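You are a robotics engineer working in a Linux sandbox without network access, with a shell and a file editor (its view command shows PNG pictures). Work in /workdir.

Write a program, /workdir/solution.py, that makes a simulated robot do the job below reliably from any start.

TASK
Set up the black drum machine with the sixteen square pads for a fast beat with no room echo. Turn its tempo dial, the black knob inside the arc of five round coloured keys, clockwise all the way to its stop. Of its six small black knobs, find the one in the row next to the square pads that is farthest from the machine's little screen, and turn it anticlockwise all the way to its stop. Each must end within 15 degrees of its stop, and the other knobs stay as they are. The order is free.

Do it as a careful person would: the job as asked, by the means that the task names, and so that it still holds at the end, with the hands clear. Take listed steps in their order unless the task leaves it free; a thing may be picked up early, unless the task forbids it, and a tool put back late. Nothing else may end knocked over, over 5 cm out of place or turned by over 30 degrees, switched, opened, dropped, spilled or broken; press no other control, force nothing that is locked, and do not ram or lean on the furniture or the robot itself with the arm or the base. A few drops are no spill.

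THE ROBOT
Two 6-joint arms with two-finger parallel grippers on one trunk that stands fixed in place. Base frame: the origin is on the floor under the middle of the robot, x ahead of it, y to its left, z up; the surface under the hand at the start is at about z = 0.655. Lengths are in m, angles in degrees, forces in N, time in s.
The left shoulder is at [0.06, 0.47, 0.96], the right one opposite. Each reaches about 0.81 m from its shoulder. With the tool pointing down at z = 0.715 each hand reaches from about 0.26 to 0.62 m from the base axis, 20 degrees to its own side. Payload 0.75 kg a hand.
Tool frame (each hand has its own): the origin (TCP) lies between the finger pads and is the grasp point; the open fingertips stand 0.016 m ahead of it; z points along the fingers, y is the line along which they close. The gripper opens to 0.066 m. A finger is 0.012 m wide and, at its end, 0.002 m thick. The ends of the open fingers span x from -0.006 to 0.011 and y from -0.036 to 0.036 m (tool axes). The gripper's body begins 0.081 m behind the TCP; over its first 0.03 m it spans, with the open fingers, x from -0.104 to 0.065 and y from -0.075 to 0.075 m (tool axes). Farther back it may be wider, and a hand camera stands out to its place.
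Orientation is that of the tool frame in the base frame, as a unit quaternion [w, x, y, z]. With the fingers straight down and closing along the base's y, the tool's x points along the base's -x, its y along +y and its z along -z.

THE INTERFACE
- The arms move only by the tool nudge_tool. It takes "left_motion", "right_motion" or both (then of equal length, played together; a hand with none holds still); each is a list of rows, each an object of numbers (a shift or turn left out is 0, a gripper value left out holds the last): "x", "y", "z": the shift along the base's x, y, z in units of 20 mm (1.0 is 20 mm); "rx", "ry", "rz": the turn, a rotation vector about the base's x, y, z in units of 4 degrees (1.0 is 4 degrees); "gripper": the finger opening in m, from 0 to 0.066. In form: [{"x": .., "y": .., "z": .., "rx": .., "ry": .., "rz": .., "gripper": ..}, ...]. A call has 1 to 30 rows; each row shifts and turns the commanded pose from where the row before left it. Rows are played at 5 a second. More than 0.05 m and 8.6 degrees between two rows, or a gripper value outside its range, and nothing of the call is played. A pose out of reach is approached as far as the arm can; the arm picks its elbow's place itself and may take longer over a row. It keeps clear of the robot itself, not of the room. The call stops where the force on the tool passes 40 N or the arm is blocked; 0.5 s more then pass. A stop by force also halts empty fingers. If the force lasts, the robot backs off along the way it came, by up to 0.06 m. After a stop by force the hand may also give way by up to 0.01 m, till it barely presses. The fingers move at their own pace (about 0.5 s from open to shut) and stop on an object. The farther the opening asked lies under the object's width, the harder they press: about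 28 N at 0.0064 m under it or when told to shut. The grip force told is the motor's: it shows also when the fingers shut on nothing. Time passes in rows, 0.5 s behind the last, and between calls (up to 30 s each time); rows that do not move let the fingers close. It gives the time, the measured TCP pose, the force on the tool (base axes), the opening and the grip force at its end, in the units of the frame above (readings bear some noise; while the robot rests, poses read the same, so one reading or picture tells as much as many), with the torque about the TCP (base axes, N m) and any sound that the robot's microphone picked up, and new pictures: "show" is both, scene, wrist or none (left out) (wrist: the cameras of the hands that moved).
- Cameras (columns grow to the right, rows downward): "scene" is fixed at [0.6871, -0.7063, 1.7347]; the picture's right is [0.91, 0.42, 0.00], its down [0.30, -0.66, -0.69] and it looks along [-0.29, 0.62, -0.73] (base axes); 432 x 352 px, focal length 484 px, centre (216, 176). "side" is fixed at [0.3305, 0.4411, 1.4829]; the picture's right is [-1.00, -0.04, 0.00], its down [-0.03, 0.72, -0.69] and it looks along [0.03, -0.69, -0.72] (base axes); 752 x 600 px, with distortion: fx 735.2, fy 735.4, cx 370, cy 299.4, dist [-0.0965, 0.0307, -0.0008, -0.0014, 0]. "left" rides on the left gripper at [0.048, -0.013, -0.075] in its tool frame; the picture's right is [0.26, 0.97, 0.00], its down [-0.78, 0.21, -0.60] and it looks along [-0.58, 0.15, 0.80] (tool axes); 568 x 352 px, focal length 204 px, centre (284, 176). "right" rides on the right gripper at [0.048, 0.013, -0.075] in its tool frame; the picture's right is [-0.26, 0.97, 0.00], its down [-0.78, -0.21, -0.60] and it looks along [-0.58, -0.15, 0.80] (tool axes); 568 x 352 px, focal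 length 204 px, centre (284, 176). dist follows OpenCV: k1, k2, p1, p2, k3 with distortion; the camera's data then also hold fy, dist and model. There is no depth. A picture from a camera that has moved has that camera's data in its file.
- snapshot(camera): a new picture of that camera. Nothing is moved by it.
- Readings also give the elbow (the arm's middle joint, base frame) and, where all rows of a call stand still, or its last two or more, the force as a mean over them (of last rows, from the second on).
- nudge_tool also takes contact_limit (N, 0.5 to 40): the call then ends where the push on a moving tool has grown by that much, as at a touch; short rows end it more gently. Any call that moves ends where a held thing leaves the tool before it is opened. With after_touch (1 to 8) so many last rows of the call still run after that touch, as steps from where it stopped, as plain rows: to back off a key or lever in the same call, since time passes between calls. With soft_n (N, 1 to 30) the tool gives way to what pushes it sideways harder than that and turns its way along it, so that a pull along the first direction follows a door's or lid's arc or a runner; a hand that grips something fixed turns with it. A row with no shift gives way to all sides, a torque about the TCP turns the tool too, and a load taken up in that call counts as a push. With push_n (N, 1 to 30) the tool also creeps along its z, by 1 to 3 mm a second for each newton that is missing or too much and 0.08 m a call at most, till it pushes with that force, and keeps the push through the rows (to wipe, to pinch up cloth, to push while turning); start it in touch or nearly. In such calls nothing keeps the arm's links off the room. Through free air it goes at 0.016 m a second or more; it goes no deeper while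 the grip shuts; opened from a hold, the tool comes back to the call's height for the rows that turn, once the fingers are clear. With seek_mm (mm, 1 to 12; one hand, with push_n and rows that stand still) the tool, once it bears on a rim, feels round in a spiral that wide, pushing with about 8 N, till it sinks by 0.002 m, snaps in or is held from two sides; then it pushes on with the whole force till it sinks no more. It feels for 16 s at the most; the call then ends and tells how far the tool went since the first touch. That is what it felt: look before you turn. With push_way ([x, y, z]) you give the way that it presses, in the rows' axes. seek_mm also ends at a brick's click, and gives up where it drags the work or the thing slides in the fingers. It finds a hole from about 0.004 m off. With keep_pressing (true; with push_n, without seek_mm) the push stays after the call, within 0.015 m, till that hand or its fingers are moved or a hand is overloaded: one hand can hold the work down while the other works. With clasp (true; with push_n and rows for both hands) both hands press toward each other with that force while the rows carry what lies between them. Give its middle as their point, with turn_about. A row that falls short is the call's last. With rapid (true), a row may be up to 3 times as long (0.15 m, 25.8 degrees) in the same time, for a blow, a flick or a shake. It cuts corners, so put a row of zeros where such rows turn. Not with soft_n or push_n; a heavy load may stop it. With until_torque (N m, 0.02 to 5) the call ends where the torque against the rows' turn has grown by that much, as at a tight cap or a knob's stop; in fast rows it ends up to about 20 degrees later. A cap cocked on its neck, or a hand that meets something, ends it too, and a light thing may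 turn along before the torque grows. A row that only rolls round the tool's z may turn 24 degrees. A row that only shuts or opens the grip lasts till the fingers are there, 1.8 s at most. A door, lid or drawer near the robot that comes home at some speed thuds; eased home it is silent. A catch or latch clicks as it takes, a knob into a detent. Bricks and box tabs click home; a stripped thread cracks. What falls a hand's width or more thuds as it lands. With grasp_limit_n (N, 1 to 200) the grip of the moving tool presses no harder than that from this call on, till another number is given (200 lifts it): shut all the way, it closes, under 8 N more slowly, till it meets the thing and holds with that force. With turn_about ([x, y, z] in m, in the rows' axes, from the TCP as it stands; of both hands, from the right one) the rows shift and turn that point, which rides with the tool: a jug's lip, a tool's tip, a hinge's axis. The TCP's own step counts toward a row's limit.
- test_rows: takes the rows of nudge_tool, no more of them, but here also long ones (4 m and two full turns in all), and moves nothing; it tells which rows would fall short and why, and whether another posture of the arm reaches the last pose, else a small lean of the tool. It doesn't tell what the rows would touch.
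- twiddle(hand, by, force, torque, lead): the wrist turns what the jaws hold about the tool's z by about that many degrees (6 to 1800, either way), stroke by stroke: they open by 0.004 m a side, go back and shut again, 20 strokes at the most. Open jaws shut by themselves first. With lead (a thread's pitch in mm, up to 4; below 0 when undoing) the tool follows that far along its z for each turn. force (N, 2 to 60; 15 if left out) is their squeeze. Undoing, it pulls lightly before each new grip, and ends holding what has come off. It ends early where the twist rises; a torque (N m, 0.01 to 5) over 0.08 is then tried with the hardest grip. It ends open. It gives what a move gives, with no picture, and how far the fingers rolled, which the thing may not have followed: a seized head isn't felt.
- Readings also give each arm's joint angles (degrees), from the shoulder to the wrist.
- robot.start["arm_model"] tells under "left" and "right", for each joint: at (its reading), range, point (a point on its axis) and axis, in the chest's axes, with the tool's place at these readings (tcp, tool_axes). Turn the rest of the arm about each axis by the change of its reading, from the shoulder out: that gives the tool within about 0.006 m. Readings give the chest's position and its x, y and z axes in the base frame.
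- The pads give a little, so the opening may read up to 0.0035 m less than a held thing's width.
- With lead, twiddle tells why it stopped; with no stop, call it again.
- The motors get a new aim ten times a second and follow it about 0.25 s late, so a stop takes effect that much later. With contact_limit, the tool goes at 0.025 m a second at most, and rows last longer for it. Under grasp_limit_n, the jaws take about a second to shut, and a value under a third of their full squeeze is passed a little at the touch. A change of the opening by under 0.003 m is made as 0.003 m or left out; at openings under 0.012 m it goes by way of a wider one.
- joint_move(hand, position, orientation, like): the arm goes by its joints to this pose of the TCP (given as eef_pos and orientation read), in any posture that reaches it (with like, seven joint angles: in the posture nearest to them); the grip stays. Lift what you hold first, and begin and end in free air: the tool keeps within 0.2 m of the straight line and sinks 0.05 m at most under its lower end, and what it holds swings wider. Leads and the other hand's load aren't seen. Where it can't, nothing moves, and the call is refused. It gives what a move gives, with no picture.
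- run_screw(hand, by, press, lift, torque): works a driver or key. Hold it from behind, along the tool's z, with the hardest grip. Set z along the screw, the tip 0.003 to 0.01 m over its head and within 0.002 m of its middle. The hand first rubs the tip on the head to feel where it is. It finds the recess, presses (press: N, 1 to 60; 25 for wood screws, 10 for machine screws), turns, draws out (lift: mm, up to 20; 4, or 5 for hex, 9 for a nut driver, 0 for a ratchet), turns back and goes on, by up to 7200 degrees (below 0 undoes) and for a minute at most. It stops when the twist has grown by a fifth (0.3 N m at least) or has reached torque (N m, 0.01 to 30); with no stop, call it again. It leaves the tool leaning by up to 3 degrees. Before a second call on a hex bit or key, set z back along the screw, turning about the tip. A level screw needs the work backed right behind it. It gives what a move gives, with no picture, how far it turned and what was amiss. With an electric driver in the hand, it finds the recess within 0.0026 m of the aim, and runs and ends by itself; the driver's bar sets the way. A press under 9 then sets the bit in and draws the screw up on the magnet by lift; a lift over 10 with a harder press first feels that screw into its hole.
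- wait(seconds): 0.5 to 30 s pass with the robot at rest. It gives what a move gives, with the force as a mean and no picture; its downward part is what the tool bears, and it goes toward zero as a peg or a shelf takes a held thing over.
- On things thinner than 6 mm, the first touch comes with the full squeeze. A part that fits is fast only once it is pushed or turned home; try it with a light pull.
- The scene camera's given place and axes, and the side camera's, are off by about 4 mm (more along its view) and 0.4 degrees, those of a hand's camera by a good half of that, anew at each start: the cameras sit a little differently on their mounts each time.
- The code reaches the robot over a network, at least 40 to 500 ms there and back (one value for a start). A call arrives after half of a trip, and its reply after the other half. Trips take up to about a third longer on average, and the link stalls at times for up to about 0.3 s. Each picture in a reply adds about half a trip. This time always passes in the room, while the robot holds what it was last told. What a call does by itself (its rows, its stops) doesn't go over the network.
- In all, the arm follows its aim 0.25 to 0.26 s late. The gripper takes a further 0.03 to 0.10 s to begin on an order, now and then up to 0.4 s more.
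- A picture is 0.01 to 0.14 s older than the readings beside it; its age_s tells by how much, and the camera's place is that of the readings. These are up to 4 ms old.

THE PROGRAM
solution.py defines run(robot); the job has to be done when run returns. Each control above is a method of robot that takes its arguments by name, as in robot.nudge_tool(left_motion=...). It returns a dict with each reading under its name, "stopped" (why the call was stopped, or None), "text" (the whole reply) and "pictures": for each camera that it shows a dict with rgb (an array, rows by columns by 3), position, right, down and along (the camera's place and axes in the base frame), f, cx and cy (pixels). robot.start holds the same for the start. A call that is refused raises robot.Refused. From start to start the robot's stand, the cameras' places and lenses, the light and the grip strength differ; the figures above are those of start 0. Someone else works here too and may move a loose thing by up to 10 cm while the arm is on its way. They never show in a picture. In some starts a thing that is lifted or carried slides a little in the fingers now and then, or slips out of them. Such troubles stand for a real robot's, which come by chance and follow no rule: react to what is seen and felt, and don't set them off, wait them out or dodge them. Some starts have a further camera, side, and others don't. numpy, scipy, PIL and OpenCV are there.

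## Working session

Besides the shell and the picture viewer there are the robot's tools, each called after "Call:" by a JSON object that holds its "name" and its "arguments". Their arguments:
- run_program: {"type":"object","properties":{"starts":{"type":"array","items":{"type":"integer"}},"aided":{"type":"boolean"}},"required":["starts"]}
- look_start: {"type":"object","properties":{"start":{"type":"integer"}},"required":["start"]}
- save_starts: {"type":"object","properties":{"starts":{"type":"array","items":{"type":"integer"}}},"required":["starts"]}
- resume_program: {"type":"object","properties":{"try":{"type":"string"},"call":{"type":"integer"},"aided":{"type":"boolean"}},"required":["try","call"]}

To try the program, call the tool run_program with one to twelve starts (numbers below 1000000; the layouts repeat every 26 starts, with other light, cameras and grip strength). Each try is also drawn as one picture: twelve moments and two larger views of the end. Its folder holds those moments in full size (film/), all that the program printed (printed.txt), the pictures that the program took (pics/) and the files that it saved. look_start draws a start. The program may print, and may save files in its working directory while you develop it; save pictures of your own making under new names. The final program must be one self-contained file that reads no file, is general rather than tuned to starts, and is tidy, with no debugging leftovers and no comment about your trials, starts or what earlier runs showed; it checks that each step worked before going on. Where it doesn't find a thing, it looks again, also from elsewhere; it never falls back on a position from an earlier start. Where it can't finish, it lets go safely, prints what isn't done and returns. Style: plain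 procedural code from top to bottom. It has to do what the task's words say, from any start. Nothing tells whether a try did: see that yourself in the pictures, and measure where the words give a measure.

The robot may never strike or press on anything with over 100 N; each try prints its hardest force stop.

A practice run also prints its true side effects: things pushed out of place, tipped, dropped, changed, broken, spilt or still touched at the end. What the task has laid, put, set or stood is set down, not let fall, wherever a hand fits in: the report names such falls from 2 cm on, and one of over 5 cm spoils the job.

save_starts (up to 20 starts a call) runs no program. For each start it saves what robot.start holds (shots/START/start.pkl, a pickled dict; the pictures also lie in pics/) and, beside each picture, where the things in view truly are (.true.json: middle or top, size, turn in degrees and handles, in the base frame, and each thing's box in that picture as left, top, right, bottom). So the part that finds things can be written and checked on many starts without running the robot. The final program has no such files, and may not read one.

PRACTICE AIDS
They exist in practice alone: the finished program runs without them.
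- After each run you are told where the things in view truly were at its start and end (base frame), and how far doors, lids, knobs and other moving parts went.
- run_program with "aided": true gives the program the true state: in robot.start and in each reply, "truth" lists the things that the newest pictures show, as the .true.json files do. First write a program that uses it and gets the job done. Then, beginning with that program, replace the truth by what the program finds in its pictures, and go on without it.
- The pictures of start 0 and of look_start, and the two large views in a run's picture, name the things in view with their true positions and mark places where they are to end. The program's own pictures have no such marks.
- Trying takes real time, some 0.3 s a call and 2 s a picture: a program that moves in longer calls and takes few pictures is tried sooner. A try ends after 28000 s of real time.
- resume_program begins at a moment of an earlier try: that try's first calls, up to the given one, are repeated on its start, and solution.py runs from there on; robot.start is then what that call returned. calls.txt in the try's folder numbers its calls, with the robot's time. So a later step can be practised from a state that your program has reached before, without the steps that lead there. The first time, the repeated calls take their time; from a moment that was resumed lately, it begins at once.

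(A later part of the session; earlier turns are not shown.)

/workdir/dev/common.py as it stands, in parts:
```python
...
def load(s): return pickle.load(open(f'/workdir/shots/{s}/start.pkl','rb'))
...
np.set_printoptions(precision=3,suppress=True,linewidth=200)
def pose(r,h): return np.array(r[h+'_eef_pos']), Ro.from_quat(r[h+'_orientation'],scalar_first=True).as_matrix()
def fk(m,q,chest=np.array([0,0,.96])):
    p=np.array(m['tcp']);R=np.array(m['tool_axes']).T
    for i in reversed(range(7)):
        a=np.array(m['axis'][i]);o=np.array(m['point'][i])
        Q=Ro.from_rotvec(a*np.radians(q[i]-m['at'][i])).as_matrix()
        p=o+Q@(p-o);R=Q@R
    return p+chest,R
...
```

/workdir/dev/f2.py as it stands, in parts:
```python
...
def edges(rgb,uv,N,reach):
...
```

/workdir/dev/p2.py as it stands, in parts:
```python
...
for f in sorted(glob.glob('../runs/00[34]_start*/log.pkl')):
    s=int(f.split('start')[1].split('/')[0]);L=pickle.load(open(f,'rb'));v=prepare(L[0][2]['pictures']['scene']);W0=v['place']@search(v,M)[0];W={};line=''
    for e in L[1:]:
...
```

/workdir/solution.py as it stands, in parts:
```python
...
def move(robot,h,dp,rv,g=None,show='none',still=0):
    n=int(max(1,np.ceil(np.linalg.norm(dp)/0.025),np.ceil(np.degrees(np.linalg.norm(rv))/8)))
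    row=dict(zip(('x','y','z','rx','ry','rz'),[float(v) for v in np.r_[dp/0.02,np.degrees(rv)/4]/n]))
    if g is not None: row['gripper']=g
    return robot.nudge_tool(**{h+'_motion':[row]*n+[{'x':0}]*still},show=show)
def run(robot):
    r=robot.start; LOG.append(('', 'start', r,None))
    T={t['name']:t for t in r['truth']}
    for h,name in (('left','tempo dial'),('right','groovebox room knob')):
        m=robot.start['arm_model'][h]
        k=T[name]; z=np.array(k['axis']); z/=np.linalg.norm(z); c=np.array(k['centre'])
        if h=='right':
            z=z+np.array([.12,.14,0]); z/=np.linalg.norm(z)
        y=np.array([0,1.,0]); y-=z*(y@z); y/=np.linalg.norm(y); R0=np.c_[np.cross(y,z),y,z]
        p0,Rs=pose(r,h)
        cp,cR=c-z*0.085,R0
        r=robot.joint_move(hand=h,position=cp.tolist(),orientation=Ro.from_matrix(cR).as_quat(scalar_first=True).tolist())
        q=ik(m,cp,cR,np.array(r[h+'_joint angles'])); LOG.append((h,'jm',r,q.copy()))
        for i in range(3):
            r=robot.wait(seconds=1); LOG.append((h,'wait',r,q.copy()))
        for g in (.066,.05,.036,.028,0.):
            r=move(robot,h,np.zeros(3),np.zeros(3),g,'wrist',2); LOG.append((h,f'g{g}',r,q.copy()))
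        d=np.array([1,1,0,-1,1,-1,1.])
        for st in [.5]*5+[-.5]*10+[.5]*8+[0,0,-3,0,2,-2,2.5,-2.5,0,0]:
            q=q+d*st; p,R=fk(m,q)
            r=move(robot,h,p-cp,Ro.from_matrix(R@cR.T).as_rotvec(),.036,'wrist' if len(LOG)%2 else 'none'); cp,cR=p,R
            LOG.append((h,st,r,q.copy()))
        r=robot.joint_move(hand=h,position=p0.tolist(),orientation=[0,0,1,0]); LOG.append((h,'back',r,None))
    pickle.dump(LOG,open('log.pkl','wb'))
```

View /workdir/dev/m.png

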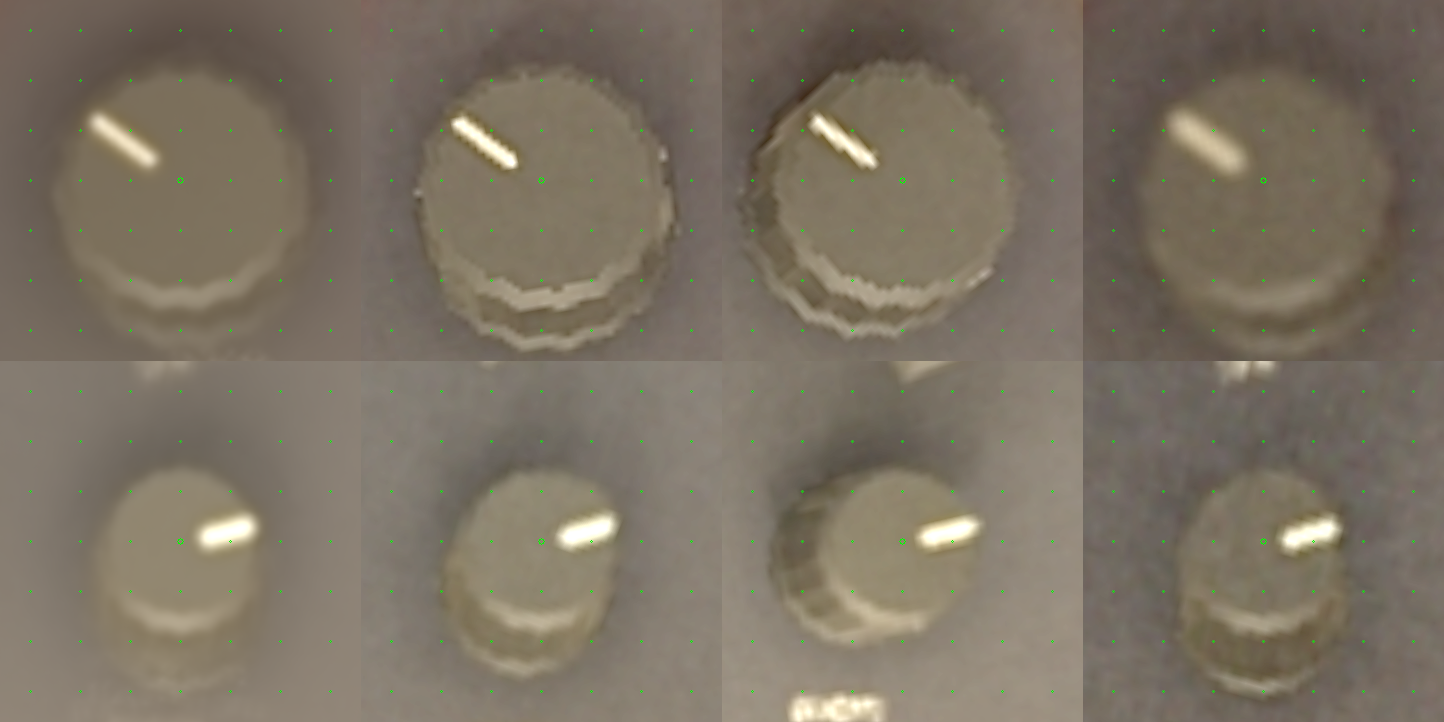

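```bash
cd /workdir/dev; cat > main.py <<'E'
"""Set the drum machine to a fast, dry beat: tempo dial to its clockwise stop, room knob to its anticlockwise stop.

The arms' readings are off by centimetres, so each hand steers by its own camera: the outline of the fingers tells
how the camera sits on the hand, and the outline of the machine's pads, keys and markings tells where the panel is.
A knob is pinched lightly, rolled to its stop, and checked by its white pointer.

Lengths are in millimetres, angles in degrees, and poses are 4 x 4 matrices.
"""
import itertools

import cv2
import numpy as np
from numpy.linalg import inv, norm
from scipy.spatial.transform import Rotation

# The machine's panel as its player sees it: x to the right, y to the rear, z out of it, from the tempo dial's foot.
PADS = np.array([[111.0 + 35.33 * i, -45.07 + 38.46 * j, 3.8] for j in range(4) for i in range(4)])
KEYS = np.array([[45 * np.sin(a), 45 * np.cos(a), 3.0] for a in np.radians([-100, -50, 0, 50, 100])])
SCREEN = np.array([16.96, 179.1, 0.3])
KNOBS_BY_PADS = np.array([[x, 138.0, 0.0] for x in (117.0, 162.0, 207.0)])
SWEEP = 135.0  # a pointer's stops lie this far to either side of the panel's y

# way: 1 is clockwise. pointer: the radii between which the white line runs. overview: the place over which the hand's
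# camera sees both pads and keys. roll: a roll of the hand that keeps much of the panel in view from close by.
JOBS = [
    dict(name="tempo dial", foot=np.zeros(3), height=12.1, width=25.0, pointer=(4.0, 10.0), way=1,
         overview=(30.0, 0.0, 130.0), roll=-30.0),
    dict(name="room knob", foot=max(KNOBS_BY_PADS, key=lambda k: norm(k - SCREEN)), height=14.2, width=17.0,
         pointer=(3.0, 7.0), way=-1, overview=(120.0, 0.0, 130.0), roll=50.0),
]

# Edges of one finger in the tool frame, y counted outward from its tip, and two convex hulls that enclose it.
FINGER_EDGES = [
    [(1.98, 1.79, -1.67), (10.08, 6.16, -43.41), (18.88, 7.27, -52.69), (19.1, 7.46, -53.73), (18.82, 7.61, -54.8),
     (17.68, 7.53, -55.76), (-17.33, 7.07, -55.83), (1.98, 1.79, -1.67)],
    [(-24.74, 6.24, -49.98), (-1.64, -0.07, 15.86), (8.15, 0.08, 16.27), (19.0, 6.32, -40.75)],
    [(22.76, 5.95, -42.79), (25.96, 6.26, -46.11), (26.56, 7.06, -47.43), (27.55, 7.37, -51.16), (26.3, 7.56, -53.82),
     (24.77, 7.85, -56.17), (22.88, 7.81, -57.44), (18.82, 8.12, -59.56), (18.8, 8.12, -67.03)],
    [(9.12, 3.56, 12.12), (19.1, 25.16, -37.79)],
]
FINGER_HULLS = [
    [(-3.5, -1, 18), (10, -1, 18), (10, 3, 18), (21, 28, -42), (-27, 5, -52), (-27, 5, -80), (19, 7, -70)],
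    [(x, y, z) for x, z in [(20, -39), (27, -45), (28.5, -52), (20, -80), (-27, -80), (-24, -50)] for y in (6, 35)],
]
TIP = np.array([1.0, 0.0, 16.0])  # the point between the fingertips that goes onto a knob's axis
FACING_PANEL = np.array([[0.0, -1, 0], [-1, 0, 0], [0, 0, -1]])  # the tool's axes in the panel's, without roll
FINGERS_DOWN = np.diag([-1.0, 1, -1])

WIDE_OPEN = 66.0
CLEARANCE = 16.0  # by how much the open fingers are wider than a knob
HOVER = 45.0  # heights of the fingertips over the panel
PINCH = 5.5
PINCH_FORCE = 10  # N: light, so that the fingers slip at the stop and cannot force it
OVERTURN = 10.0  # how far the hand rolls on beyond the stop
AT_STOP = 6.0  # a pointer this near to its stop is home
LEAST_ELBOW = 27.0  # nearer to full stretch the arm cannot be placed finely
# A first guess of how far each joint rests from its aim after a rising (row 0) or falling (row 1) move.
JOINT_LAG = np.array([[-0.15, 0.4, 0.0, -0.1, -0.25, -0.15], [0.15, 2.5, 0.8, 0.3, 0.35, 0.15]])


# ---------------------------------------------------------------- geometry

def frame(rotation=np.eye(3), origin=(0, 0, 0)):
    pose = np.eye(4)
    pose[:3, :3], pose[:3, 3] = rotation, origin
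    return pose


def turn(vector):
    return Rotation.from_rotvec(vector, degrees=True).as_matrix()


def turn_between(first, second):
    return Rotation.from_matrix(second[:3, :3] @ first[:3, :3].T).as_rotvec(degrees=True)


def apply(pose, points):
    return points @ pose[:3, :3].T + pose[:3, 3]


def unit(vectors):
    return vectors / (norm(vectors, axis=-1, keepdims=True) + 1e-12)


def circle(centre, radius, count):
    """Rows of point and tangent, anticlockwise round a circle on the panel."""
    a = np.arange(count) * 2 * np.pi / count
    return np.c_[centre + radius * np.c_[np.cos(a), np.sin(a), 0 * a], -np.sin(a), np.cos(a), 0 * a]


def rectangle(centre, half_x, half_y, corner, count):
    """Rows of point and tangent, anticlockwise round a rectangle on the panel, its corners left out."""
    rows = []
    for s in (-1, 1):
        rows += [[t, s * half_y, 0, -s, 0, 0] for t in np.linspace(corner - half_x, half_x - corner, count)]
        rows += [[s * half_x, t, 0, 0, s, 0] for t in np.linspace(corner - half_y, half_y - corner, count)]
    return np.array(rows) + np.r_[centre, 0, 0, 0]


def panel_outline():
    """The rims of the bright pads, keys and screen, and the thin painted lines."""
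    rims = np.vstack([rectangle(pad, 16.37, 16.7, 7, 4) for pad in PADS] + [circle(key, 12.4, 20) for key in KEYS]
                     + [rectangle(SCREEN, 65.16, 30.14, 4, 16)])
    lines = np.vstack([circle([1.53, 4.6, 0], 62.88, 72), [[x, 107.2, 0, 1, 0, 0] for x in np.linspace(88, 226, 36)]]
                      + [circle([x, 110, 2.1], 10.47, 12) for x in (-46, -10, 26, 62)])
    rows = np.r_[rims, lines]
    return dict(points=rows[:, :3], tangents=rows[:, 3:], kind=np.array(["rim"] * len(rims) + ["line"] * len(lines)))


def finger_outline(opening):
    points, tangents = [], []
    for edge in FINGER_EDGES:
        for a, b in itertools.pairwise(np.array(edge) + [0, opening / 2, 0]):
            count = int(np.clip(norm(b - a) / 2.5, 1, 20))
            points += [a + (b - a) * (i + 0.5) / count for i in range(count)]
            tangents += [unit(b - a)] * count
    mirror = np.array([1, -1, 1])
    return dict(points=np.r_[points, points * mirror], tangents=np.r_[tangents, tangents * mirror],
                kind=np.array(["edge"] * 2 * len(points)))


PANEL = panel_outline()


# ---------------------------------------------------------------- seeing

def make_view(picture):
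    """A picture without distortion, with its lens, its camera's pose and a mask of the pixels that can be used."""
    lens = np.array([[picture["f"], 0, picture["cx"] - 0.5],
                     [0, picture.get("fy", picture["f"]), picture["cy"] - 0.5], [0, 0, 1]])
    rgb = np.ascontiguousarray(picture["rgb"], np.uint8)
    if picture.get("dist") is not None:
        rgb = cv2.undistort(rgb, lens, np.array(picture["dist"], float))
    axes = Rotation.from_matrix(np.c_[picture["right"], picture["down"], picture["along"]]).as_matrix()
    grey = rgb.astype(np.float32).mean(axis=2)
    return dict(rgb=rgb, grey=grey, lens=lens, camera=frame(axes, 1000 * np.array(picture["position"])),
                free=np.pad(np.ones_like(grey[3:-3, 3:-3]), 3))


def project(view, points):
    rays = points @ view["lens"].T
    return rays[..., :2] / np.maximum(rays[..., 2:], 1.0)


def sample(image, pixels):
    grid = pixels.clip(-1e4, 1e4).astype(np.float32).reshape(len(pixels), -1, 2)
    return cv2.remap(image, grid, None, cv2.INTER_LINEAR, borderMode=cv2.BORDER_REPLICATE).reshape(pixels.shape[:-1])


def draw_outline(view, outline, pose):
    """An outline's points in the camera's frame, their pixels, their normals in the picture and which are in view."""
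    points = apply(pose, outline["points"])
    pixels = project(view, points)
    along = unit(project(view, apply(pose, outline["points"] + 0.1 * outline["tangents"])) - pixels)
    seen = (sample(view["free"], pixels) > 0.99) & (points[:, 2] > 10)
    return points, pixels, along[:, ::-1] * [-1, 1], seen


def edge_offsets(image, pixels, normals, kind, reach):
    """How far along each normal the picture has an edge of that kind, and whether it has one within reach."""
    steps = np.arange(-reach - 3, reach + 3.1, 0.5)
    across = pixels[:, None] + steps[:, None] * normals[:, None]
    profile = np.mean([sample(image, across + k * normals[:, None, ::-1] * [1, -1]) for k in (-1, 0, 1)], axis=0)
    fall = profile[:, 4:-6] - profile[:, 6:-4]
    ridge = profile[:, 5:-5] - np.maximum(profile[:, :-10], profile[:, 10:])
    strength = np.select([kind[:, None] == "rim", kind[:, None] == "line"], [fall, ridge], 2 * np.abs(fall))
    best = (strength * (1 - 0.4 * (steps[5:-5] / reach) ** 2)).argmax(axis=1)
    inner = best.clip(1, strength.shape[1] - 2)
    before, peak, after = (strength[np.arange(len(best)), inner + k] for k in (-1, 0, 1))
    fine = np.clip(0.25 * (before - after) / np.minimum(before - 2 * peak + after, -1e-6), -0.6, 0.6)
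    return steps[inner + 5] + fine, (best == inner) & (peak > 3)


def fit_outline(view, outline, guess, doubt):
    """Pull an outline onto the picture's edges. doubt: by how many degrees the guess may be turned.

    Gives its pose in the camera's frame, the number of points that lie on an edge, and their share of those in view.
    """
    pose = guess
    prior = np.array([1e-3] * 3 + [0.25 / doubt ** 2] * 3 + [10.0])
    image = cv2.GaussianBlur(view["grey"], (0, 0), 0.7)
    for reach in (3, 2, 2) if outline["kind"][0] == "edge" else (8, 8, 6, 4, 3, 2, 2):
        points, pixels, normals, seen = draw_outline(view, outline, pose)
        offsets, found = edge_offsets(image, pixels, normals, outline["kind"], reach)
        use = seen & found
        if use.sum() < 25:
            return dict(pose=guess, count=0, share=0.0)
        lens = view["lens"]
        shift = np.c_[normals * np.diag(lens)[:2], (normals * (lens[:2, 2] - pixels)).sum(axis=1)][use] / points[use, 2:]
        # The last unknown is the glare that widens bright shapes.
        slopes = np.c_[shift, np.radians(np.cross(points[use], shift)), outline["kind"][use] == "rim"]
        home = np.r_[0, 0, 0, turn_between(pose, guess), 0]
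        step = np.zeros(7)
        for scale in (1, 0.5, 0.25, 0.2):
            weighted = slopes.T / (1 + ((offsets[use] - slopes @ step) / (scale * reach)) ** 2) ** 2
            step = np.linalg.solve(weighted @ slopes + np.diag(prior), weighted @ offsets[use] + prior * home)
        pose = frame(turn(step[3:6]), step[:3]) @ pose
    count = int((np.abs(offsets[use] - slopes @ step) < 1).sum())
    return dict(pose=pose, count=count, share=count / seen.sum())


def best_panel_fit(view, guesses, doubt, least_count, least_share):
    fits = [fit_outline(view, PANEL, guess, doubt) for guess in guesses]
    fits = [fit for fit in fits if fit["count"] >= least_count and fit["share"] >= least_share]
    return max(fits, key=lambda fit: fit["count"] * fit["share"])["pose"] if fits else None


def bright_blobs(view):
    """Column, row and size of every bright, compact patch."""
    brightness = view["rgb"].max(axis=2)
    blobs = []
    for level in (50, 70, 95, 120, 145, 170, 195, 220, 240):
        for contour in cv2.findContours((brightness > level).astype(np.uint8), cv2.RETR_LIST, cv2.CHAIN_APPROX_NONE)[0]:
            area = -cv2.contourArea(contour, oriented=True)
            if not 15 < area < 9000:
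                continue
            m = cv2.moments(contour)
            narrow, wide = np.linalg.eigvalsh([[m["mu20"], m["mu11"]], [m["mu11"], m["mu02"]]]) / area
            if wide > 9 * narrow or area < 0.93 * 4 * np.pi * np.sqrt(narrow * wide):
                continue
            blob = np.array([m["m10"] / area, m["m01"] / area, np.sqrt(area) + 0.8])
            if all(norm((blob - other)[:2]) > 0.25 * blob[2] or other[2] > 1.4 * blob[2] for other in blobs):
                blobs.append(blob)
    return np.reshape(blobs, (-1, 3))


def key_arcs(blobs):
    """The pixels of every four blobs that follow each other clockwise on an arc, as the round keys do."""
    pixels, sizes = blobs[:, :2], blobs[:, 2]
    gaps = norm(pixels[:, None] - pixels, axis=2) / sizes[:, None]
    near = (gaps > 0.9) & (gaps < 2.8) & (np.abs(np.log(sizes[:, None] / sizes)) < 0.4)
    arcs = []
    for b in range(len(blobs)):
        for a, c in itertools.permutations(np.flatnonzero(near[b]), 2):
            bend = np.angle(complex(*(pixels[c] - pixels[b])) / complex(*(pixels[b] - pixels[a])), deg=True)
            fourth = pixels[a] + (1 + 2 * np.cos(np.radians(50))) * (pixels[c] - pixels[b])
            if 15 < bend < 100:
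                arcs += [pixels[[a, b, c, d]] for d in np.flatnonzero(near[c])
                         if norm(pixels[d] - fourth) < 0.6 * sizes[c]]
    return arcs


def match_blobs(view, blobs, rvec, tvec):
    """Improve a rough pose of the panel by the blobs that lie where its keys and pads would; give their number too."""
    centres = np.r_[KEYS, PADS]
    widths = np.r_[[22.5] * len(KEYS), [32.0] * len(PADS)]
    for _ in range(4):
        pose = frame(cv2.Rodrigues(rvec)[0], tvec.ravel())
        points = apply(pose, centres)
        if not ((view["camera"] @ pose)[2, 2] > 0.5 and points[:, 2].min() > 20):
            return 0, pose
        sizes = 1e-6 + widths * view["lens"][0, 0] * np.sqrt(np.abs(points @ pose[:3, 2] / points[:, 2] ** 3))
        misses = norm(project(view, points)[:, None] - blobs[:, :2], axis=2) / sizes[:, None]
        misses += np.abs(np.log(sizes[:, None] / blobs[:, 2])) > 0.3
        hit = misses.min(axis=1) < 0.4
        if hit.sum() < 4:
            return 0, pose
        pixels = np.ascontiguousarray(blobs[misses.argmin(axis=1)[hit], :2])
        rvec, tvec = cv2.solvePnPRefineLM(centres[hit], pixels, view["lens"], None, rvec, tvec)
    return hit.sum(), pose


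def search_panel(view):
    """The panel's pose in the camera's frame, wherever it is in the picture, or None."""
    blobs = bright_blobs(view)
    matches = []
    for arc, first in itertools.product(key_arcs(blobs), (0, 1)):
        _, rvecs, tvecs, _ = cv2.solvePnPGeneric(KEYS[first:first + 4] * [1, 1, 0], arc, view["lens"], None,
                                                 flags=cv2.SOLVEPNP_IPPE)
        matches += [match_blobs(view, blobs, rvec, tvec) for rvec, tvec in zip(rvecs, tvecs)]
    matches.sort(key=lambda match: -match[0])
    return best_panel_fit(view, [pose for hits, pose in matches[:8] if hits], 10.0, 150, 0.7)


def follow_panel(view, guess):
    """The panel's pose in the camera's frame, if it lies within some 30 pixels of the guess, or None."""
    points, _, normals, seen = draw_outline(view, PANEL, guess)
    if seen.sum() < 25:
        return None
    span = np.linspace(-30, 30, 21) * np.median(points[seen, 2]) / view["lens"][0, 0]
    shifts = np.array([[x, y, 0] for x in span for y in span]) @ guess[:3, :3].T
    pixels = project(view, points[seen] + shifts[:, None])
    image = cv2.GaussianBlur(np.log(view["grey"] + 10), (0, 0), 1.5)
    inside, on, outside = (sample(image, pixels + k * normals[seen]) for k in (-3, 0, 3))
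    contrast = np.where(PANEL["kind"][seen] == "rim", inside - outside, 3 * (on - np.maximum(inside, outside)))
    scores = (contrast.clip(-0.2, 0.4) * sample(view["free"], pixels)).sum(axis=1)
    return best_panel_fit(view, [guess, frame(origin=shifts[scores.argmax()]) @ guess], 0.5, 35, 0.8)


def edge_agreement(view, outline, pose, shifts, blur):
    """For each shift of an outline in the camera's frame, how well the picture's edges run along it."""
    points, _, normals, _ = draw_outline(view, outline, pose)
    down, right = np.gradient(cv2.GaussianBlur(np.log(view["grey"] + 10), (0, 0), blur))
    slope = right + 1j * down
    doubled = np.pad((slope / (np.abs(slope) + 0.02 / blur)) ** 2, 1)
    pixels = np.rint(project(view, points + shifts[:, None]) + 1).astype(int)
    found = doubled[pixels[..., 1].clip(0, doubled.shape[0] - 1), pixels[..., 0].clip(0, doubled.shape[1] - 1)]
    return (found @ (normals[:, 0] - 1j * normals[:, 1]) ** 2).real


def find_seat(view, tool, opening):
    """The camera's true pose in the tool frame, from the fingers in its picture, or None."""
    outline = finger_outline(opening)
    pose = inv(view["camera"]) @ tool
    for blur, step, sideways, depth in ((2.5, 1.0, 8, 13), (1.2, 0.3, 4, 4)):
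        span = range(-sideways, sideways + 1)
        shifts = step * np.array(list(itertools.product(span, span, range(-depth, depth + 1))))
        pose = frame(origin=shifts[edge_agreement(view, outline, pose, shifts, blur).argmax()]) @ pose
    fit = fit_outline(view, outline, pose, 0.25)
    return inv(fit["pose"]) if fit["share"] > 0.5 else None


def mask_fingers(view, seat, opening):
    for hull, side in itertools.product(FINGER_HULLS, (-1, 1)):
        pixels = project(view, apply(inv(seat), (np.array(hull) + [0, opening / 2, 0]) * [1, side, 1]))
        cv2.fillConvexPoly(view["free"], cv2.convexHull(np.rint(pixels).astype(np.int32)), 0)


def read_pointer(view, panel, knob):
    """How far the knob's white pointer still is from the stop it has to reach, or None if it doesn't show."""
    angles = np.radians(np.arange(-180, 180, 2))
    spokes = np.c_[np.sin(angles), np.cos(angles), 0 * angles][:, None] * np.linspace(*knob["pointer"], 9)[:, None]
    pixels = project(view, apply(panel, spokes + knob["foot"] + [0, 0, knob["height"]]))
    light = sample(view["grey"], pixels).mean(axis=1)
    light -= np.median(light)
    weights = np.maximum(light - light.max() / 2, 0)
    direction = weights @ np.exp(1j * angles)
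    if light.max() < 10 or abs(direction) < 0.9 * weights.sum() or sample(view["free"], pixels).mean() < 0.5:
        return None
    return SWEEP - knob["way"] * np.angle(direction, deg=True)


# ---------------------------------------------------------------- the arm's model

def make_arm(start, hand):
    """What is known of one arm: its six joints, its last readings and aim, and what its camera has found."""
    model = start["arm_model"][hand]
    chest = frame(Rotation.from_matrix(np.transpose(start["chest axes"])).as_matrix(),
                  1000 * np.array(start["chest position"]))
    real = norm(model["axis"], axis=1) > 0.5
    tool = frame(Rotation.from_matrix(np.transpose(model["tool_axes"])).as_matrix(), 1000 * np.array(model["tcp"]))
    return dict(hand=hand, real=real, at=np.array(model["at"])[real], limits=np.array(model["range"])[real],
                points=apply(chest, 1000 * np.array(model["point"])[real]), tool=chest @ tool,
                axes=unit(np.array(model["axis"])[real]) @ chest[:3, :3].T,
                roll_sign=np.sign(tool[:3, 2] @ model["axis"][-1]), lag=JOINT_LAG.copy(),
                reply=start, aim=None, seat=None, panel=None, low=False)


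def read_joints(arm):
    return np.array(arm["reply"][arm["hand"] + "_joint angles"])[arm["real"]]


def read_tool(arm):
    w, x, y, z = arm["reply"][arm["hand"] + "_orientation"]
    return frame(Rotation.from_quat([x, y, z, w]).as_matrix(), 1000 * np.array(arm["reply"][arm["hand"] + "_eef_pos"]))


def read_opening(arm):
    return 1000 * arm["reply"][arm["hand"] + "_width"]


def forward(arm, joints):
    """The tool's pose at these joint angles, and its shift and turn per degree of each joint."""
    moved, axes, points = np.eye(4), [], []
    for axis, point, angle in zip(arm["axes"], arm["points"], joints - arm["at"]):
        axes.append(moved[:3, :3] @ axis)
        points.append(apply(moved, point))
        rotation = turn(axis * angle)
        moved = moved @ frame(rotation, point - rotation @ point)
    tool = moved @ arm["tool"]
    return tool, np.c_[np.radians(np.cross(axes, tool[:3, 3] - points)), axes].T


def solve_joints(arm, tool, roll=0.0):
    """The joint angles for this pose rolled clockwise about the tool's z, or None if it is out of reach."""
    joints = arm["at"].copy()
    for _ in range(40):
        pose, slopes = forward(arm, joints)
        miss = np.r_[tool[:3, 3] - pose[:3, 3], turn_between(pose, tool)]
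        if norm(miss) < 0.01:
            joints[5] += arm["roll_sign"] * roll
            return joints if np.all((joints > arm["limits"][:, 0] + 4) & (joints < arm["limits"][:, 1] - 4)) else None
        step = np.linalg.lstsq(slopes, miss, rcond=None)[0]
        joints += step * min(1.0, 15 / np.abs(step).max())
    return None


def joints_over(arm, spot, roll, lean):
    """The joint angles that put the fingertips at a spot of the panel's frame, the wrist leaning to the shoulder."""
    tip = apply(arm["panel"], np.array(spot))
    axes = arm["panel"][:3, :3] @ FACING_PANEL
    axes = turn(lean * unit(np.cross(axes[:, 2], tip - arm["points"][1]))) @ axes
    return solve_joints(arm, frame(axes, tip - axes @ turn([0, 0, roll]) @ TIP), roll)


def least_lean(arm, spot):
    for lean in range(21):
        joints = joints_over(arm, spot, 0.0, lean)
        if joints is not None and joints[2] >= LEAST_ELBOW:
            return lean
    raise RuntimeError("it is out of the arm's reach")


# ---------------------------------------------------------------- moving

def travel(robot, arm, joints):
    """Go through free air to these joint angles. Afterwards the arm's aim is known exactly."""
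    if joints is None:
        raise RuntimeError("a pose is out of the arm's reach")
    tool = forward(arm, joints)[0]
    like = np.zeros(len(arm["real"]))
    like[arm["real"]] = joints
    for _ in range(2):
        arm["reply"] = robot.joint_move(hand=arm["hand"], position=(tool[:3, 3] / 1000).tolist(), like=like.tolist(),
                                        orientation=np.roll(Rotation.from_matrix(tool[:3, :3]).as_quat(), 1).tolist())
        if not arm["reply"]["stopped"]:
            arm["aim"] = joints
            return
    arm["aim"] = read_joints(arm)
    raise RuntimeError(f"the arm was stopped on its way: {arm['reply']['stopped']}")


def play(robot, arm, aims, opening=None, **options):
    """Lead the arm's aim through these joint angles, a row for each."""
    poses = [forward(arm, aim)[0] for aim in [arm["aim"], *aims]]
    rows = []
    for before, after in itertools.pairwise(poses):
        step = np.r_[(after[:3, 3] - before[:3, 3]) / 20, turn_between(before, after) / 4]
        rows.append(dict(zip(("x", "y", "z", "rx", "ry", "rz"), step.tolist())))
    if opening is not None:
        rows[0]["gripper"] = opening / 1000
    for first in range(0, len(rows), 30):
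        arm["reply"] = robot.nudge_tool(**{arm["hand"] + "_motion": rows[first:first + 30]}, **options)
        if arm["reply"]["stopped"]:
            arm["aim"] = read_joints(arm)
            raise RuntimeError(f"the arm was stopped: {arm['reply']['stopped']}")
        arm["aim"] = aims[first:first + 30][-1]


def glide(robot, arm, joints, opening=None, pace=8.0):
    """Move to these joint angles, pace mm a row, aiming past them by as much as friction holds each joint back."""
    if joints is None:
        raise RuntimeError("a pose is out of the arm's reach")
    begin = read_joints(arm)
    falling = np.clip(0.5 - (joints - begin) / 0.3, 0, 1)
    lag = arm["lag"][0] * (1 - falling) + arm["lag"][1] * falling
    distance = norm(forward(arm, joints)[0][:3, 3] - forward(arm, begin)[0][:3, 3])
    count = int(max(distance / pace, np.abs(joints - begin).sum() / 8)) + 2
    play(robot, arm, np.linspace(begin, joints, count) - lag, opening)
    end = read_joints(arm)
    for i in np.flatnonzero(np.abs(joints - begin) > 0.15):
        side = int(joints[i] < begin[i])
        arm["lag"][side, i] += 0.4 * (end[i] - arm["aim"][i] - arm["lag"][side, i])
    arm["lag"] = arm["lag"].clip(JOINT_LAG - 1.5, JOINT_LAG + 1.5)


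def set_fingers(robot, arm, opening):
    """Open or shut the fingers, the joints aimed at where they are so that the hand neither creeps nor presses."""
    play(robot, arm, [read_joints(arm) - arm["lag"].mean(axis=0)] * 6, opening, grasp_limit_n=PINCH_FORCE)


def roll_hand(robot, arm, angle):
    """Turn the last joint alone, clockwise by the angle or as far as its range allows."""
    end = arm["aim"].copy()
    end[5] = np.clip(end[5] + arm["roll_sign"] * angle, arm["limits"][5, 0] + 4, arm["limits"][5, 1] - 4)
    play(robot, arm, np.linspace(arm["aim"], end, int(abs(angle) / 8) + 4)[1:])


def lift_clear(robot, arm, knob):
    """Let go of the knob and draw the hand back along its fingers."""
    if not arm["low"]:
        return
    if read_opening(arm) < knob["width"] + CLEARANCE / 2:
        set_fingers(robot, arm, knob["width"] + CLEARANCE)
    now = read_joints(arm)
    unrolled = forward(arm, np.r_[now[:5], arm["at"][5]])[0]
    roll = arm["roll_sign"] * (now[5] - arm["at"][5])
    glide(robot, arm, solve_joints(arm, unrolled @ frame(origin=(0, 0, -HOVER)), roll))
    arm["low"] = False


def park(robot, arm, ahead=270.0, aside=240.0):
    """Hold the hand high up on its own side."""
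    place = (ahead, aside if arm["hand"] == "left" else -aside, arm["points"][1, 2] + 120)
    travel(robot, arm, solve_joints(arm, frame(FINGERS_DOWN, place)))


# ---------------------------------------------------------------- looking

def panel_in_pictures(pictures):
    """The panel's rough pose in the base frame, by a fixed camera if one shows it, or None."""
    for camera in sorted(pictures, key=lambda name: name in ("left", "right")):
        view = make_view(pictures[camera])
        pose = search_panel(view)
        if pose is not None:
            return view["camera"] @ pose
    return None


def look_around(robot, arm):
    """Find the panel in new pictures, with the hand and its camera at one high place after another."""
    cameras = [camera for camera in robot.start["pictures"] if camera not in ("left", "right")] + [arm["hand"]]
    for ahead, aside in ((270, 240), (330, 120), (400, 60), (330, -20), (400, 220)):
        park(robot, arm, ahead, aside)
        for camera in cameras:
            panel = panel_in_pictures(robot.snapshot(camera=camera)["pictures"])
            if panel is not None:
                return panel
    raise RuntimeError("the drum machine was not found")


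def hand_view(robot, arm):
    reply = robot.snapshot(camera=arm["hand"])
    arm["reply"] = {**arm["reply"], **reply}
    return make_view(reply["pictures"][arm["hand"]])


def survey(robot, arm, knob):
    """From well above the panel, find how the camera sits on the hand and where this arm's readings put the panel."""
    for aside in ((0, 0, 0), (-30, -25, 25), (25, 20, 40)):
        spot = np.add(knob["overview"], aside)
        travel(robot, arm, joints_over(arm, spot, 0.0, least_lean(arm, spot)))
        set_fingers(robot, arm, WIDE_OPEN)
        view = hand_view(robot, arm)
        seat = find_seat(view, read_tool(arm), read_opening(arm))
        if seat is None:
            continue
        mask_fingers(view, seat, read_opening(arm))
        pose = search_panel(view)
        if pose is not None:
            arm["seat"], arm["panel"] = seat, read_tool(arm) @ seat @ pose
            return
    raise RuntimeError("the hand's camera does not show the panel")


def look_closely(robot, arm, knob):
    """Correct the panel's pose by a new picture, and give the turn that the knob still needs (None if unreadable)."""
    for _ in range(2):
        view = hand_view(robot, arm)
        mask_fingers(view, arm["seat"], read_opening(arm))
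        camera = read_tool(arm) @ arm["seat"]
        pose = follow_panel(view, inv(camera) @ arm["panel"])
        if pose is not None:
            arm["panel"] = camera @ pose
            return read_pointer(view, pose, knob)
    raise RuntimeError("the panel is not where it was last seen")


def inspect(robot, arm, knob, lean):
    """Hover over the knob and give the turn that it still needs."""
    for roll in knob["roll"] + np.array([0.0, 40.0, -40.0]):
        glide(robot, arm, joints_over(arm, knob["foot"] + [0, 0, HOVER], roll, lean), knob["width"] + CLEARANCE, 20.0)
        to_go = look_closely(robot, arm, knob)
        if to_go is not None:
            return to_go
    raise RuntimeError("its pointer cannot be read")


# ---------------------------------------------------------------- the job

def straddle(robot, arm, knob, lean):
    """Lower the open fingers round the knob in steps, each one corrected by a picture until it is good enough."""
    arm["low"] = True
    for height, sideways, upward in ((knob["height"] + 10, 3.0, 5.0), (PINCH + 4, 3.0, 6.0), (PINCH, 1.2, 2.0)):
        for slack in (1.0, 1.0, 1.0, 1.25, 1.25, 1.5, 1.5):
            spot = knob["foot"] + [0, 0, height]
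            glide(robot, arm, joints_over(arm, spot, knob["roll"], lean), pace=5.0)
            look_closely(robot, arm, knob)
            miss = apply(inv(arm["panel"]) @ read_tool(arm), TIP) - spot
            if norm(miss[:2]) < slack * sideways and abs(miss[2]) < slack * upward:
                break
        else:
            raise RuntimeError("the fingers could not be centred on it")


def twist(robot, arm, knob, to_go):
    """Pinch the knob and roll it nearly home, then ease it against its stop."""
    set_fingers(robot, arm, 0.0)
    if abs(read_opening(arm) - knob["width"]) > 4.5:
        raise RuntimeError("the fingers did not get hold of it")
    if to_go > 3 * OVERTURN:
        roll_hand(robot, arm, knob["way"] * (to_go - OVERTURN))
        look_closely(robot, arm, knob)
        to_go = OVERTURN
    roll_hand(robot, arm, knob["way"] * (max(to_go, 0.0) + OVERTURN))
    look_closely(robot, arm, knob)


def set_knob(robot, arm, knob):
    """Turn one knob to its stop; give how far from it the pointer is once the fingers are clear."""
    survey(robot, arm, knob)
    pinch_spot = knob["foot"] + [0, 0, PINCH]
    to_go = inspect(robot, arm, knob, least_lean(arm, pinch_spot))
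    for _ in range(4):
        lean = least_lean(arm, pinch_spot)
        straddle(robot, arm, knob, lean)
        twist(robot, arm, knob, to_go)
        lift_clear(robot, arm, knob)
        to_go = inspect(robot, arm, knob, lean)
        if abs(to_go) < AT_STOP:
            return to_go
    raise RuntimeError(f"it stays {to_go:.0f} degrees from its stop")


def withdraw(robot, arm, knob):
    """Let go, lift the hand and park it; tell whether that worked."""
    for _ in range(3):
        try:
            lift_clear(robot, arm, knob)
            park(robot, arm)
            return True
        except (RuntimeError, robot.Refused) as trouble:
            print(f"Withdrawing the {arm['hand']} hand: {trouble}")
    return False


def run(robot):
    arms = [make_arm(robot.start, hand) for hand in ("left", "right")]
    panel = panel_in_pictures(robot.start["pictures"])
    hands_clear = all([withdraw(robot, arm, None) for arm in arms])
    for knob in JOBS:
        done = False
        for attempt in range(4):
            if done or not hands_clear:
                break
            arm = arms[attempt % 2]
            try:
                if panel is None:
                    panel = look_around(robot, arm)
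                    park(robot, arm)
                arm = min(arms, key=lambda one: norm(apply(panel, knob["foot"]) - one["points"][1]))
                arm["panel"] = panel
                to_go = set_knob(robot, arm, knob)
                print(f"The {knob['name']} is at its stop: its pointer reads {abs(to_go):.1f} degrees from it.")
                done = True
            except (RuntimeError, robot.Refused) as trouble:
                print(f"Trouble with the {knob['name']}: {trouble}")
                panel = None
            hands_clear = withdraw(robot, arm, knob)
        if not done:
            print(f"NOT DONE: the {knob['name']} has not been seen at its stop.")
    if not hands_clear:
        print("NOT DONE: a hand could not be drawn clear.")
E
cat > hook.py <<'E'


# ---- development logging
import pickle
_LOG=[];_F=open('trace.txt','w');_K={}
def _wrap(name):
    f=globals()[name]
    def g(robot,arm,*a,**k):
        for x in a:
            if isinstance(x,dict) and 'foot' in x: _K['k']=x
        out='EXC'
        try:
            out=f(robot,arm,*a,**k); return out
        finally:
            r=arm['reply'];h=arm['hand'];s=''
            if arm['seat'] is not None:
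                T=inv(arm['panel'])@read_tool(arm);s=f"tip {np.round(apply(T,TIP)-_K['k']['foot'],1)} lean {np.degrees(np.arccos(-T[2,2])):.1f}"
            if name=='look_closely': s+=f" togo {out if out is None or out=='EXC' else round(out,1)} fit {_K.get('fit')}"
            else: s+=f" w {read_opening(arm):.1f} g {r[h+'_finger_force']} F {norm(r[h+'_force']):.0f} tz {read_tool(arm)[:3,2]@r[h+'_ft_torque']:.2f} j3 {read_joints(arm)[2]:.0f} j6 {read_joints(arm)[5]:.0f} e {np.round(read_joints(arm)-arm['aim'],1)} {r['stopped'] or ''} {[x for x in r if 'reach' in x or 'sound' in x] or ''}"
            _K['fit']=[]
            print(f"{r['time']} {h[0]} {name[:6]} "+' '.join(s.split()),file=_F,flush=True);_LOG.append((h,name,{x:y for x,y in r.items() if x!='pictures' or name=='look_closely'},arm['seat'],arm['panel']))
    globals()[name]=g
for _n in('travel','glide','set_fingers','roll_hand','look_closely','survey'): _wrap(_n)
_fo=fit_outline
def fit_outline(*a):
    f=_fo(*a);_K.setdefault('fit',[]).append((f['count'],round(float(f['share']),2)));return f
_run=run
def run(robot):
    try: _run(robot)
    finally: pickle.dump(_LOG,open('log.pkl','wb'))
E
cat > t1.py <<'E'
from common import *
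import main as m, time
V,E,seats=pickle.load(open('finger.pkl','rb'));sh=[];er=[]
fo=m.fit_outline
def f2(*a):
    f=fo(*a);sh.append(f['share']);return f
m.fit_outline=f2
t0=time.time()
for s in range(40):
    d=load(s)
    for h in('left','right'):
        arm=m.make_arm(d,h);S=m.find_seat(m.make_view(d['pictures'][h]),m.read_tool(arm),66)
        if S is not None: er.append(m.apply(S@m.inv(m.frame(seats[s,h][1],seats[s,h][0])),m.TIP)-m.TIP)
print(time.time()-t0,len(er),np.sort(sh).round(2)[[0,1,2,5,40,-1]],np.mean(er,0),np.std(er,0),np.abs(er).max(0))
par,out=pickle.load(open('close.pkl','rb'));sh.clear();res={'left':[],'right':[]}
for s,h,v,T in out:
    v['lens']=v['K'];P=m.follow_panel(v,m.frame(m.turn([.3,.3,.3]),[4,-4,3])@T)
    res[h].append(None if P is None else round(float(m.read_pointer(v,P,m.JOBS[h=='right']) or -1)))
print(np.sort(np.reshape(sh,(-1,2)).max(1))[:20],res)
# view quality against roll
for h,k in zip(('left','right'),m.JOBS):
    S=m.frame(seats[0,h][1],seats[0,h][0])
    for hgt,g in((5.5,k['width']),(5.5,k['width']+16),(45,k['width']+16)):
        line=''
        for roll in range(-180,180,30):
            v=m.make_view(d['pictures'][h]);m.mask_fingers(v,S,g);R=m.FACING_PANEL@m.turn([0,0,roll]);T=m.inv(m.frame(R,k['foot']+[0,0,hgt]-R@m.TIP)@S)
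            P,px,n,seen=m.draw_outline(v,m.PANEL,T);G=np.c_[n*204.3,(n*(v['lens'][:2,2]-px)).sum(1)]/P[:,2:];J=np.c_[G,np.radians(np.cross(P-m.apply(T,k['foot']),G))][seen]
            line+=f"{roll}:{seen.sum()}/{np.sqrt(np.trace(m.inv(J.T@J*4+np.diag([1e-3]*3+[4]*3))[:3,:3])):.2f} "
        print(h,hgt,g,line)
E
python3 t1.py; cat main.py hook.py > ../solution.py
```

```text
10.479620218276978 80 [0.8  0.82 0.83 0.84 0.89 0.93] [-0.006  0.001 -0.   ] [0.016 0.013 0.008] [0.087 0.06  0.034]
[0.938 0.949 0.964 0.966 0.968 0.97  0.973 0.973 0.973 0.973 0.974 0.975 0.975 0.975 0.975 0.975 0.975 0.975 0.976 0.976] {'left': [189, 189, 189, 189, 189, 189, 189, 189, 189, 188, 190, 189, 189, 189, 189, 190, 189, 189, 189, 189, 189, 189, 189, 189, 189, 189, 189, 189, 189, 189, 189, 189, 189, -1, 189, 189, 189, 189, 189, 189, 189, 189, 189, 189, 189, 189, 189], 'right': [210, 210, 210, 211, 209, 209, 209, 213, 211, 210, 211, 211, 210, 212, 210, 211, 211, 210, 210, 211, -1, 209, 211, -1, 211, 211, 211, 210, 211, 210, 211, 211, 211, -1, -1, 211, 211, 211, 210, 209, 210, 211, 210, 210, 209, 210, 210, 209]}
left 5.5 25.0 -180:153/0.07 -150:139/0.07 -120:108/0.07 -90:110/0.08 -60:91/0.09 -30:97/0.09 0:149/0.08 30:141/0.09 60:180/0.09 90:283/0.07 120:218/0.07 150:139/0.08 
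left 5.5 41.0 -180:147/0.07 -150:140/0.07 -120:114/0.07 -90:119/0.07 -60:104/0.08 -30:129/0.08 0:182/0.08 30:171/0.08 60:239/0.08 90:369/0.07 120:255/0.07 150:151/0.07 
left 45 41.0 -180:267/0.10 -150:196/0.10 -120:141/0.09 -90:154/0.11 -60:135/0.12 -30:178/0.11 0:242/0.10 30:222/0.11 60:264/0.12 90:417/0.09 120:308/0.10 150:246/0.10 
right 5.5 17.0 -180:137/0.22 -150:137/0.30 -120:146/0.40 -90:96/0.23 -60:64/0.28 -30:59/0.38 0:43/0.45 30:39/0.48 60:69/0.37 90:117/0.30 120:111/0.38 150:80/0.29 
right 5.5 33.0 -180:196/0.20 -150:214/0.24 -120:235/0.29 -90:144/0.18 -60:71/0.28 -30:59/0.38 0:41/0.45 30:39/0.48 60:68/0.38 90:111/0.31 120:102/0.40 150:94/0.29 
right 45 33.0 -180:260/0.18 -150:227/0.28 -120:249/0.30 -90:200/0.21 -60:124/0.30 -30:80/0.54 0:62/0.49 30:52/0.36 60:95/0.41 90:192/0.29 120:176/0.39 150:181/0.22 
```

```bash
cd /workdir/dev; sed -i 's/roll=-30.0/roll=-10.0/; s/roll=50.0/roll=80.0/; s/@ guess\], 0.5, 35, 0.8)/@ guess], 0.5, 35, 0.85)/' main.py; cat main.py hook.py > ../solution.py
```

```text
(no output)
```

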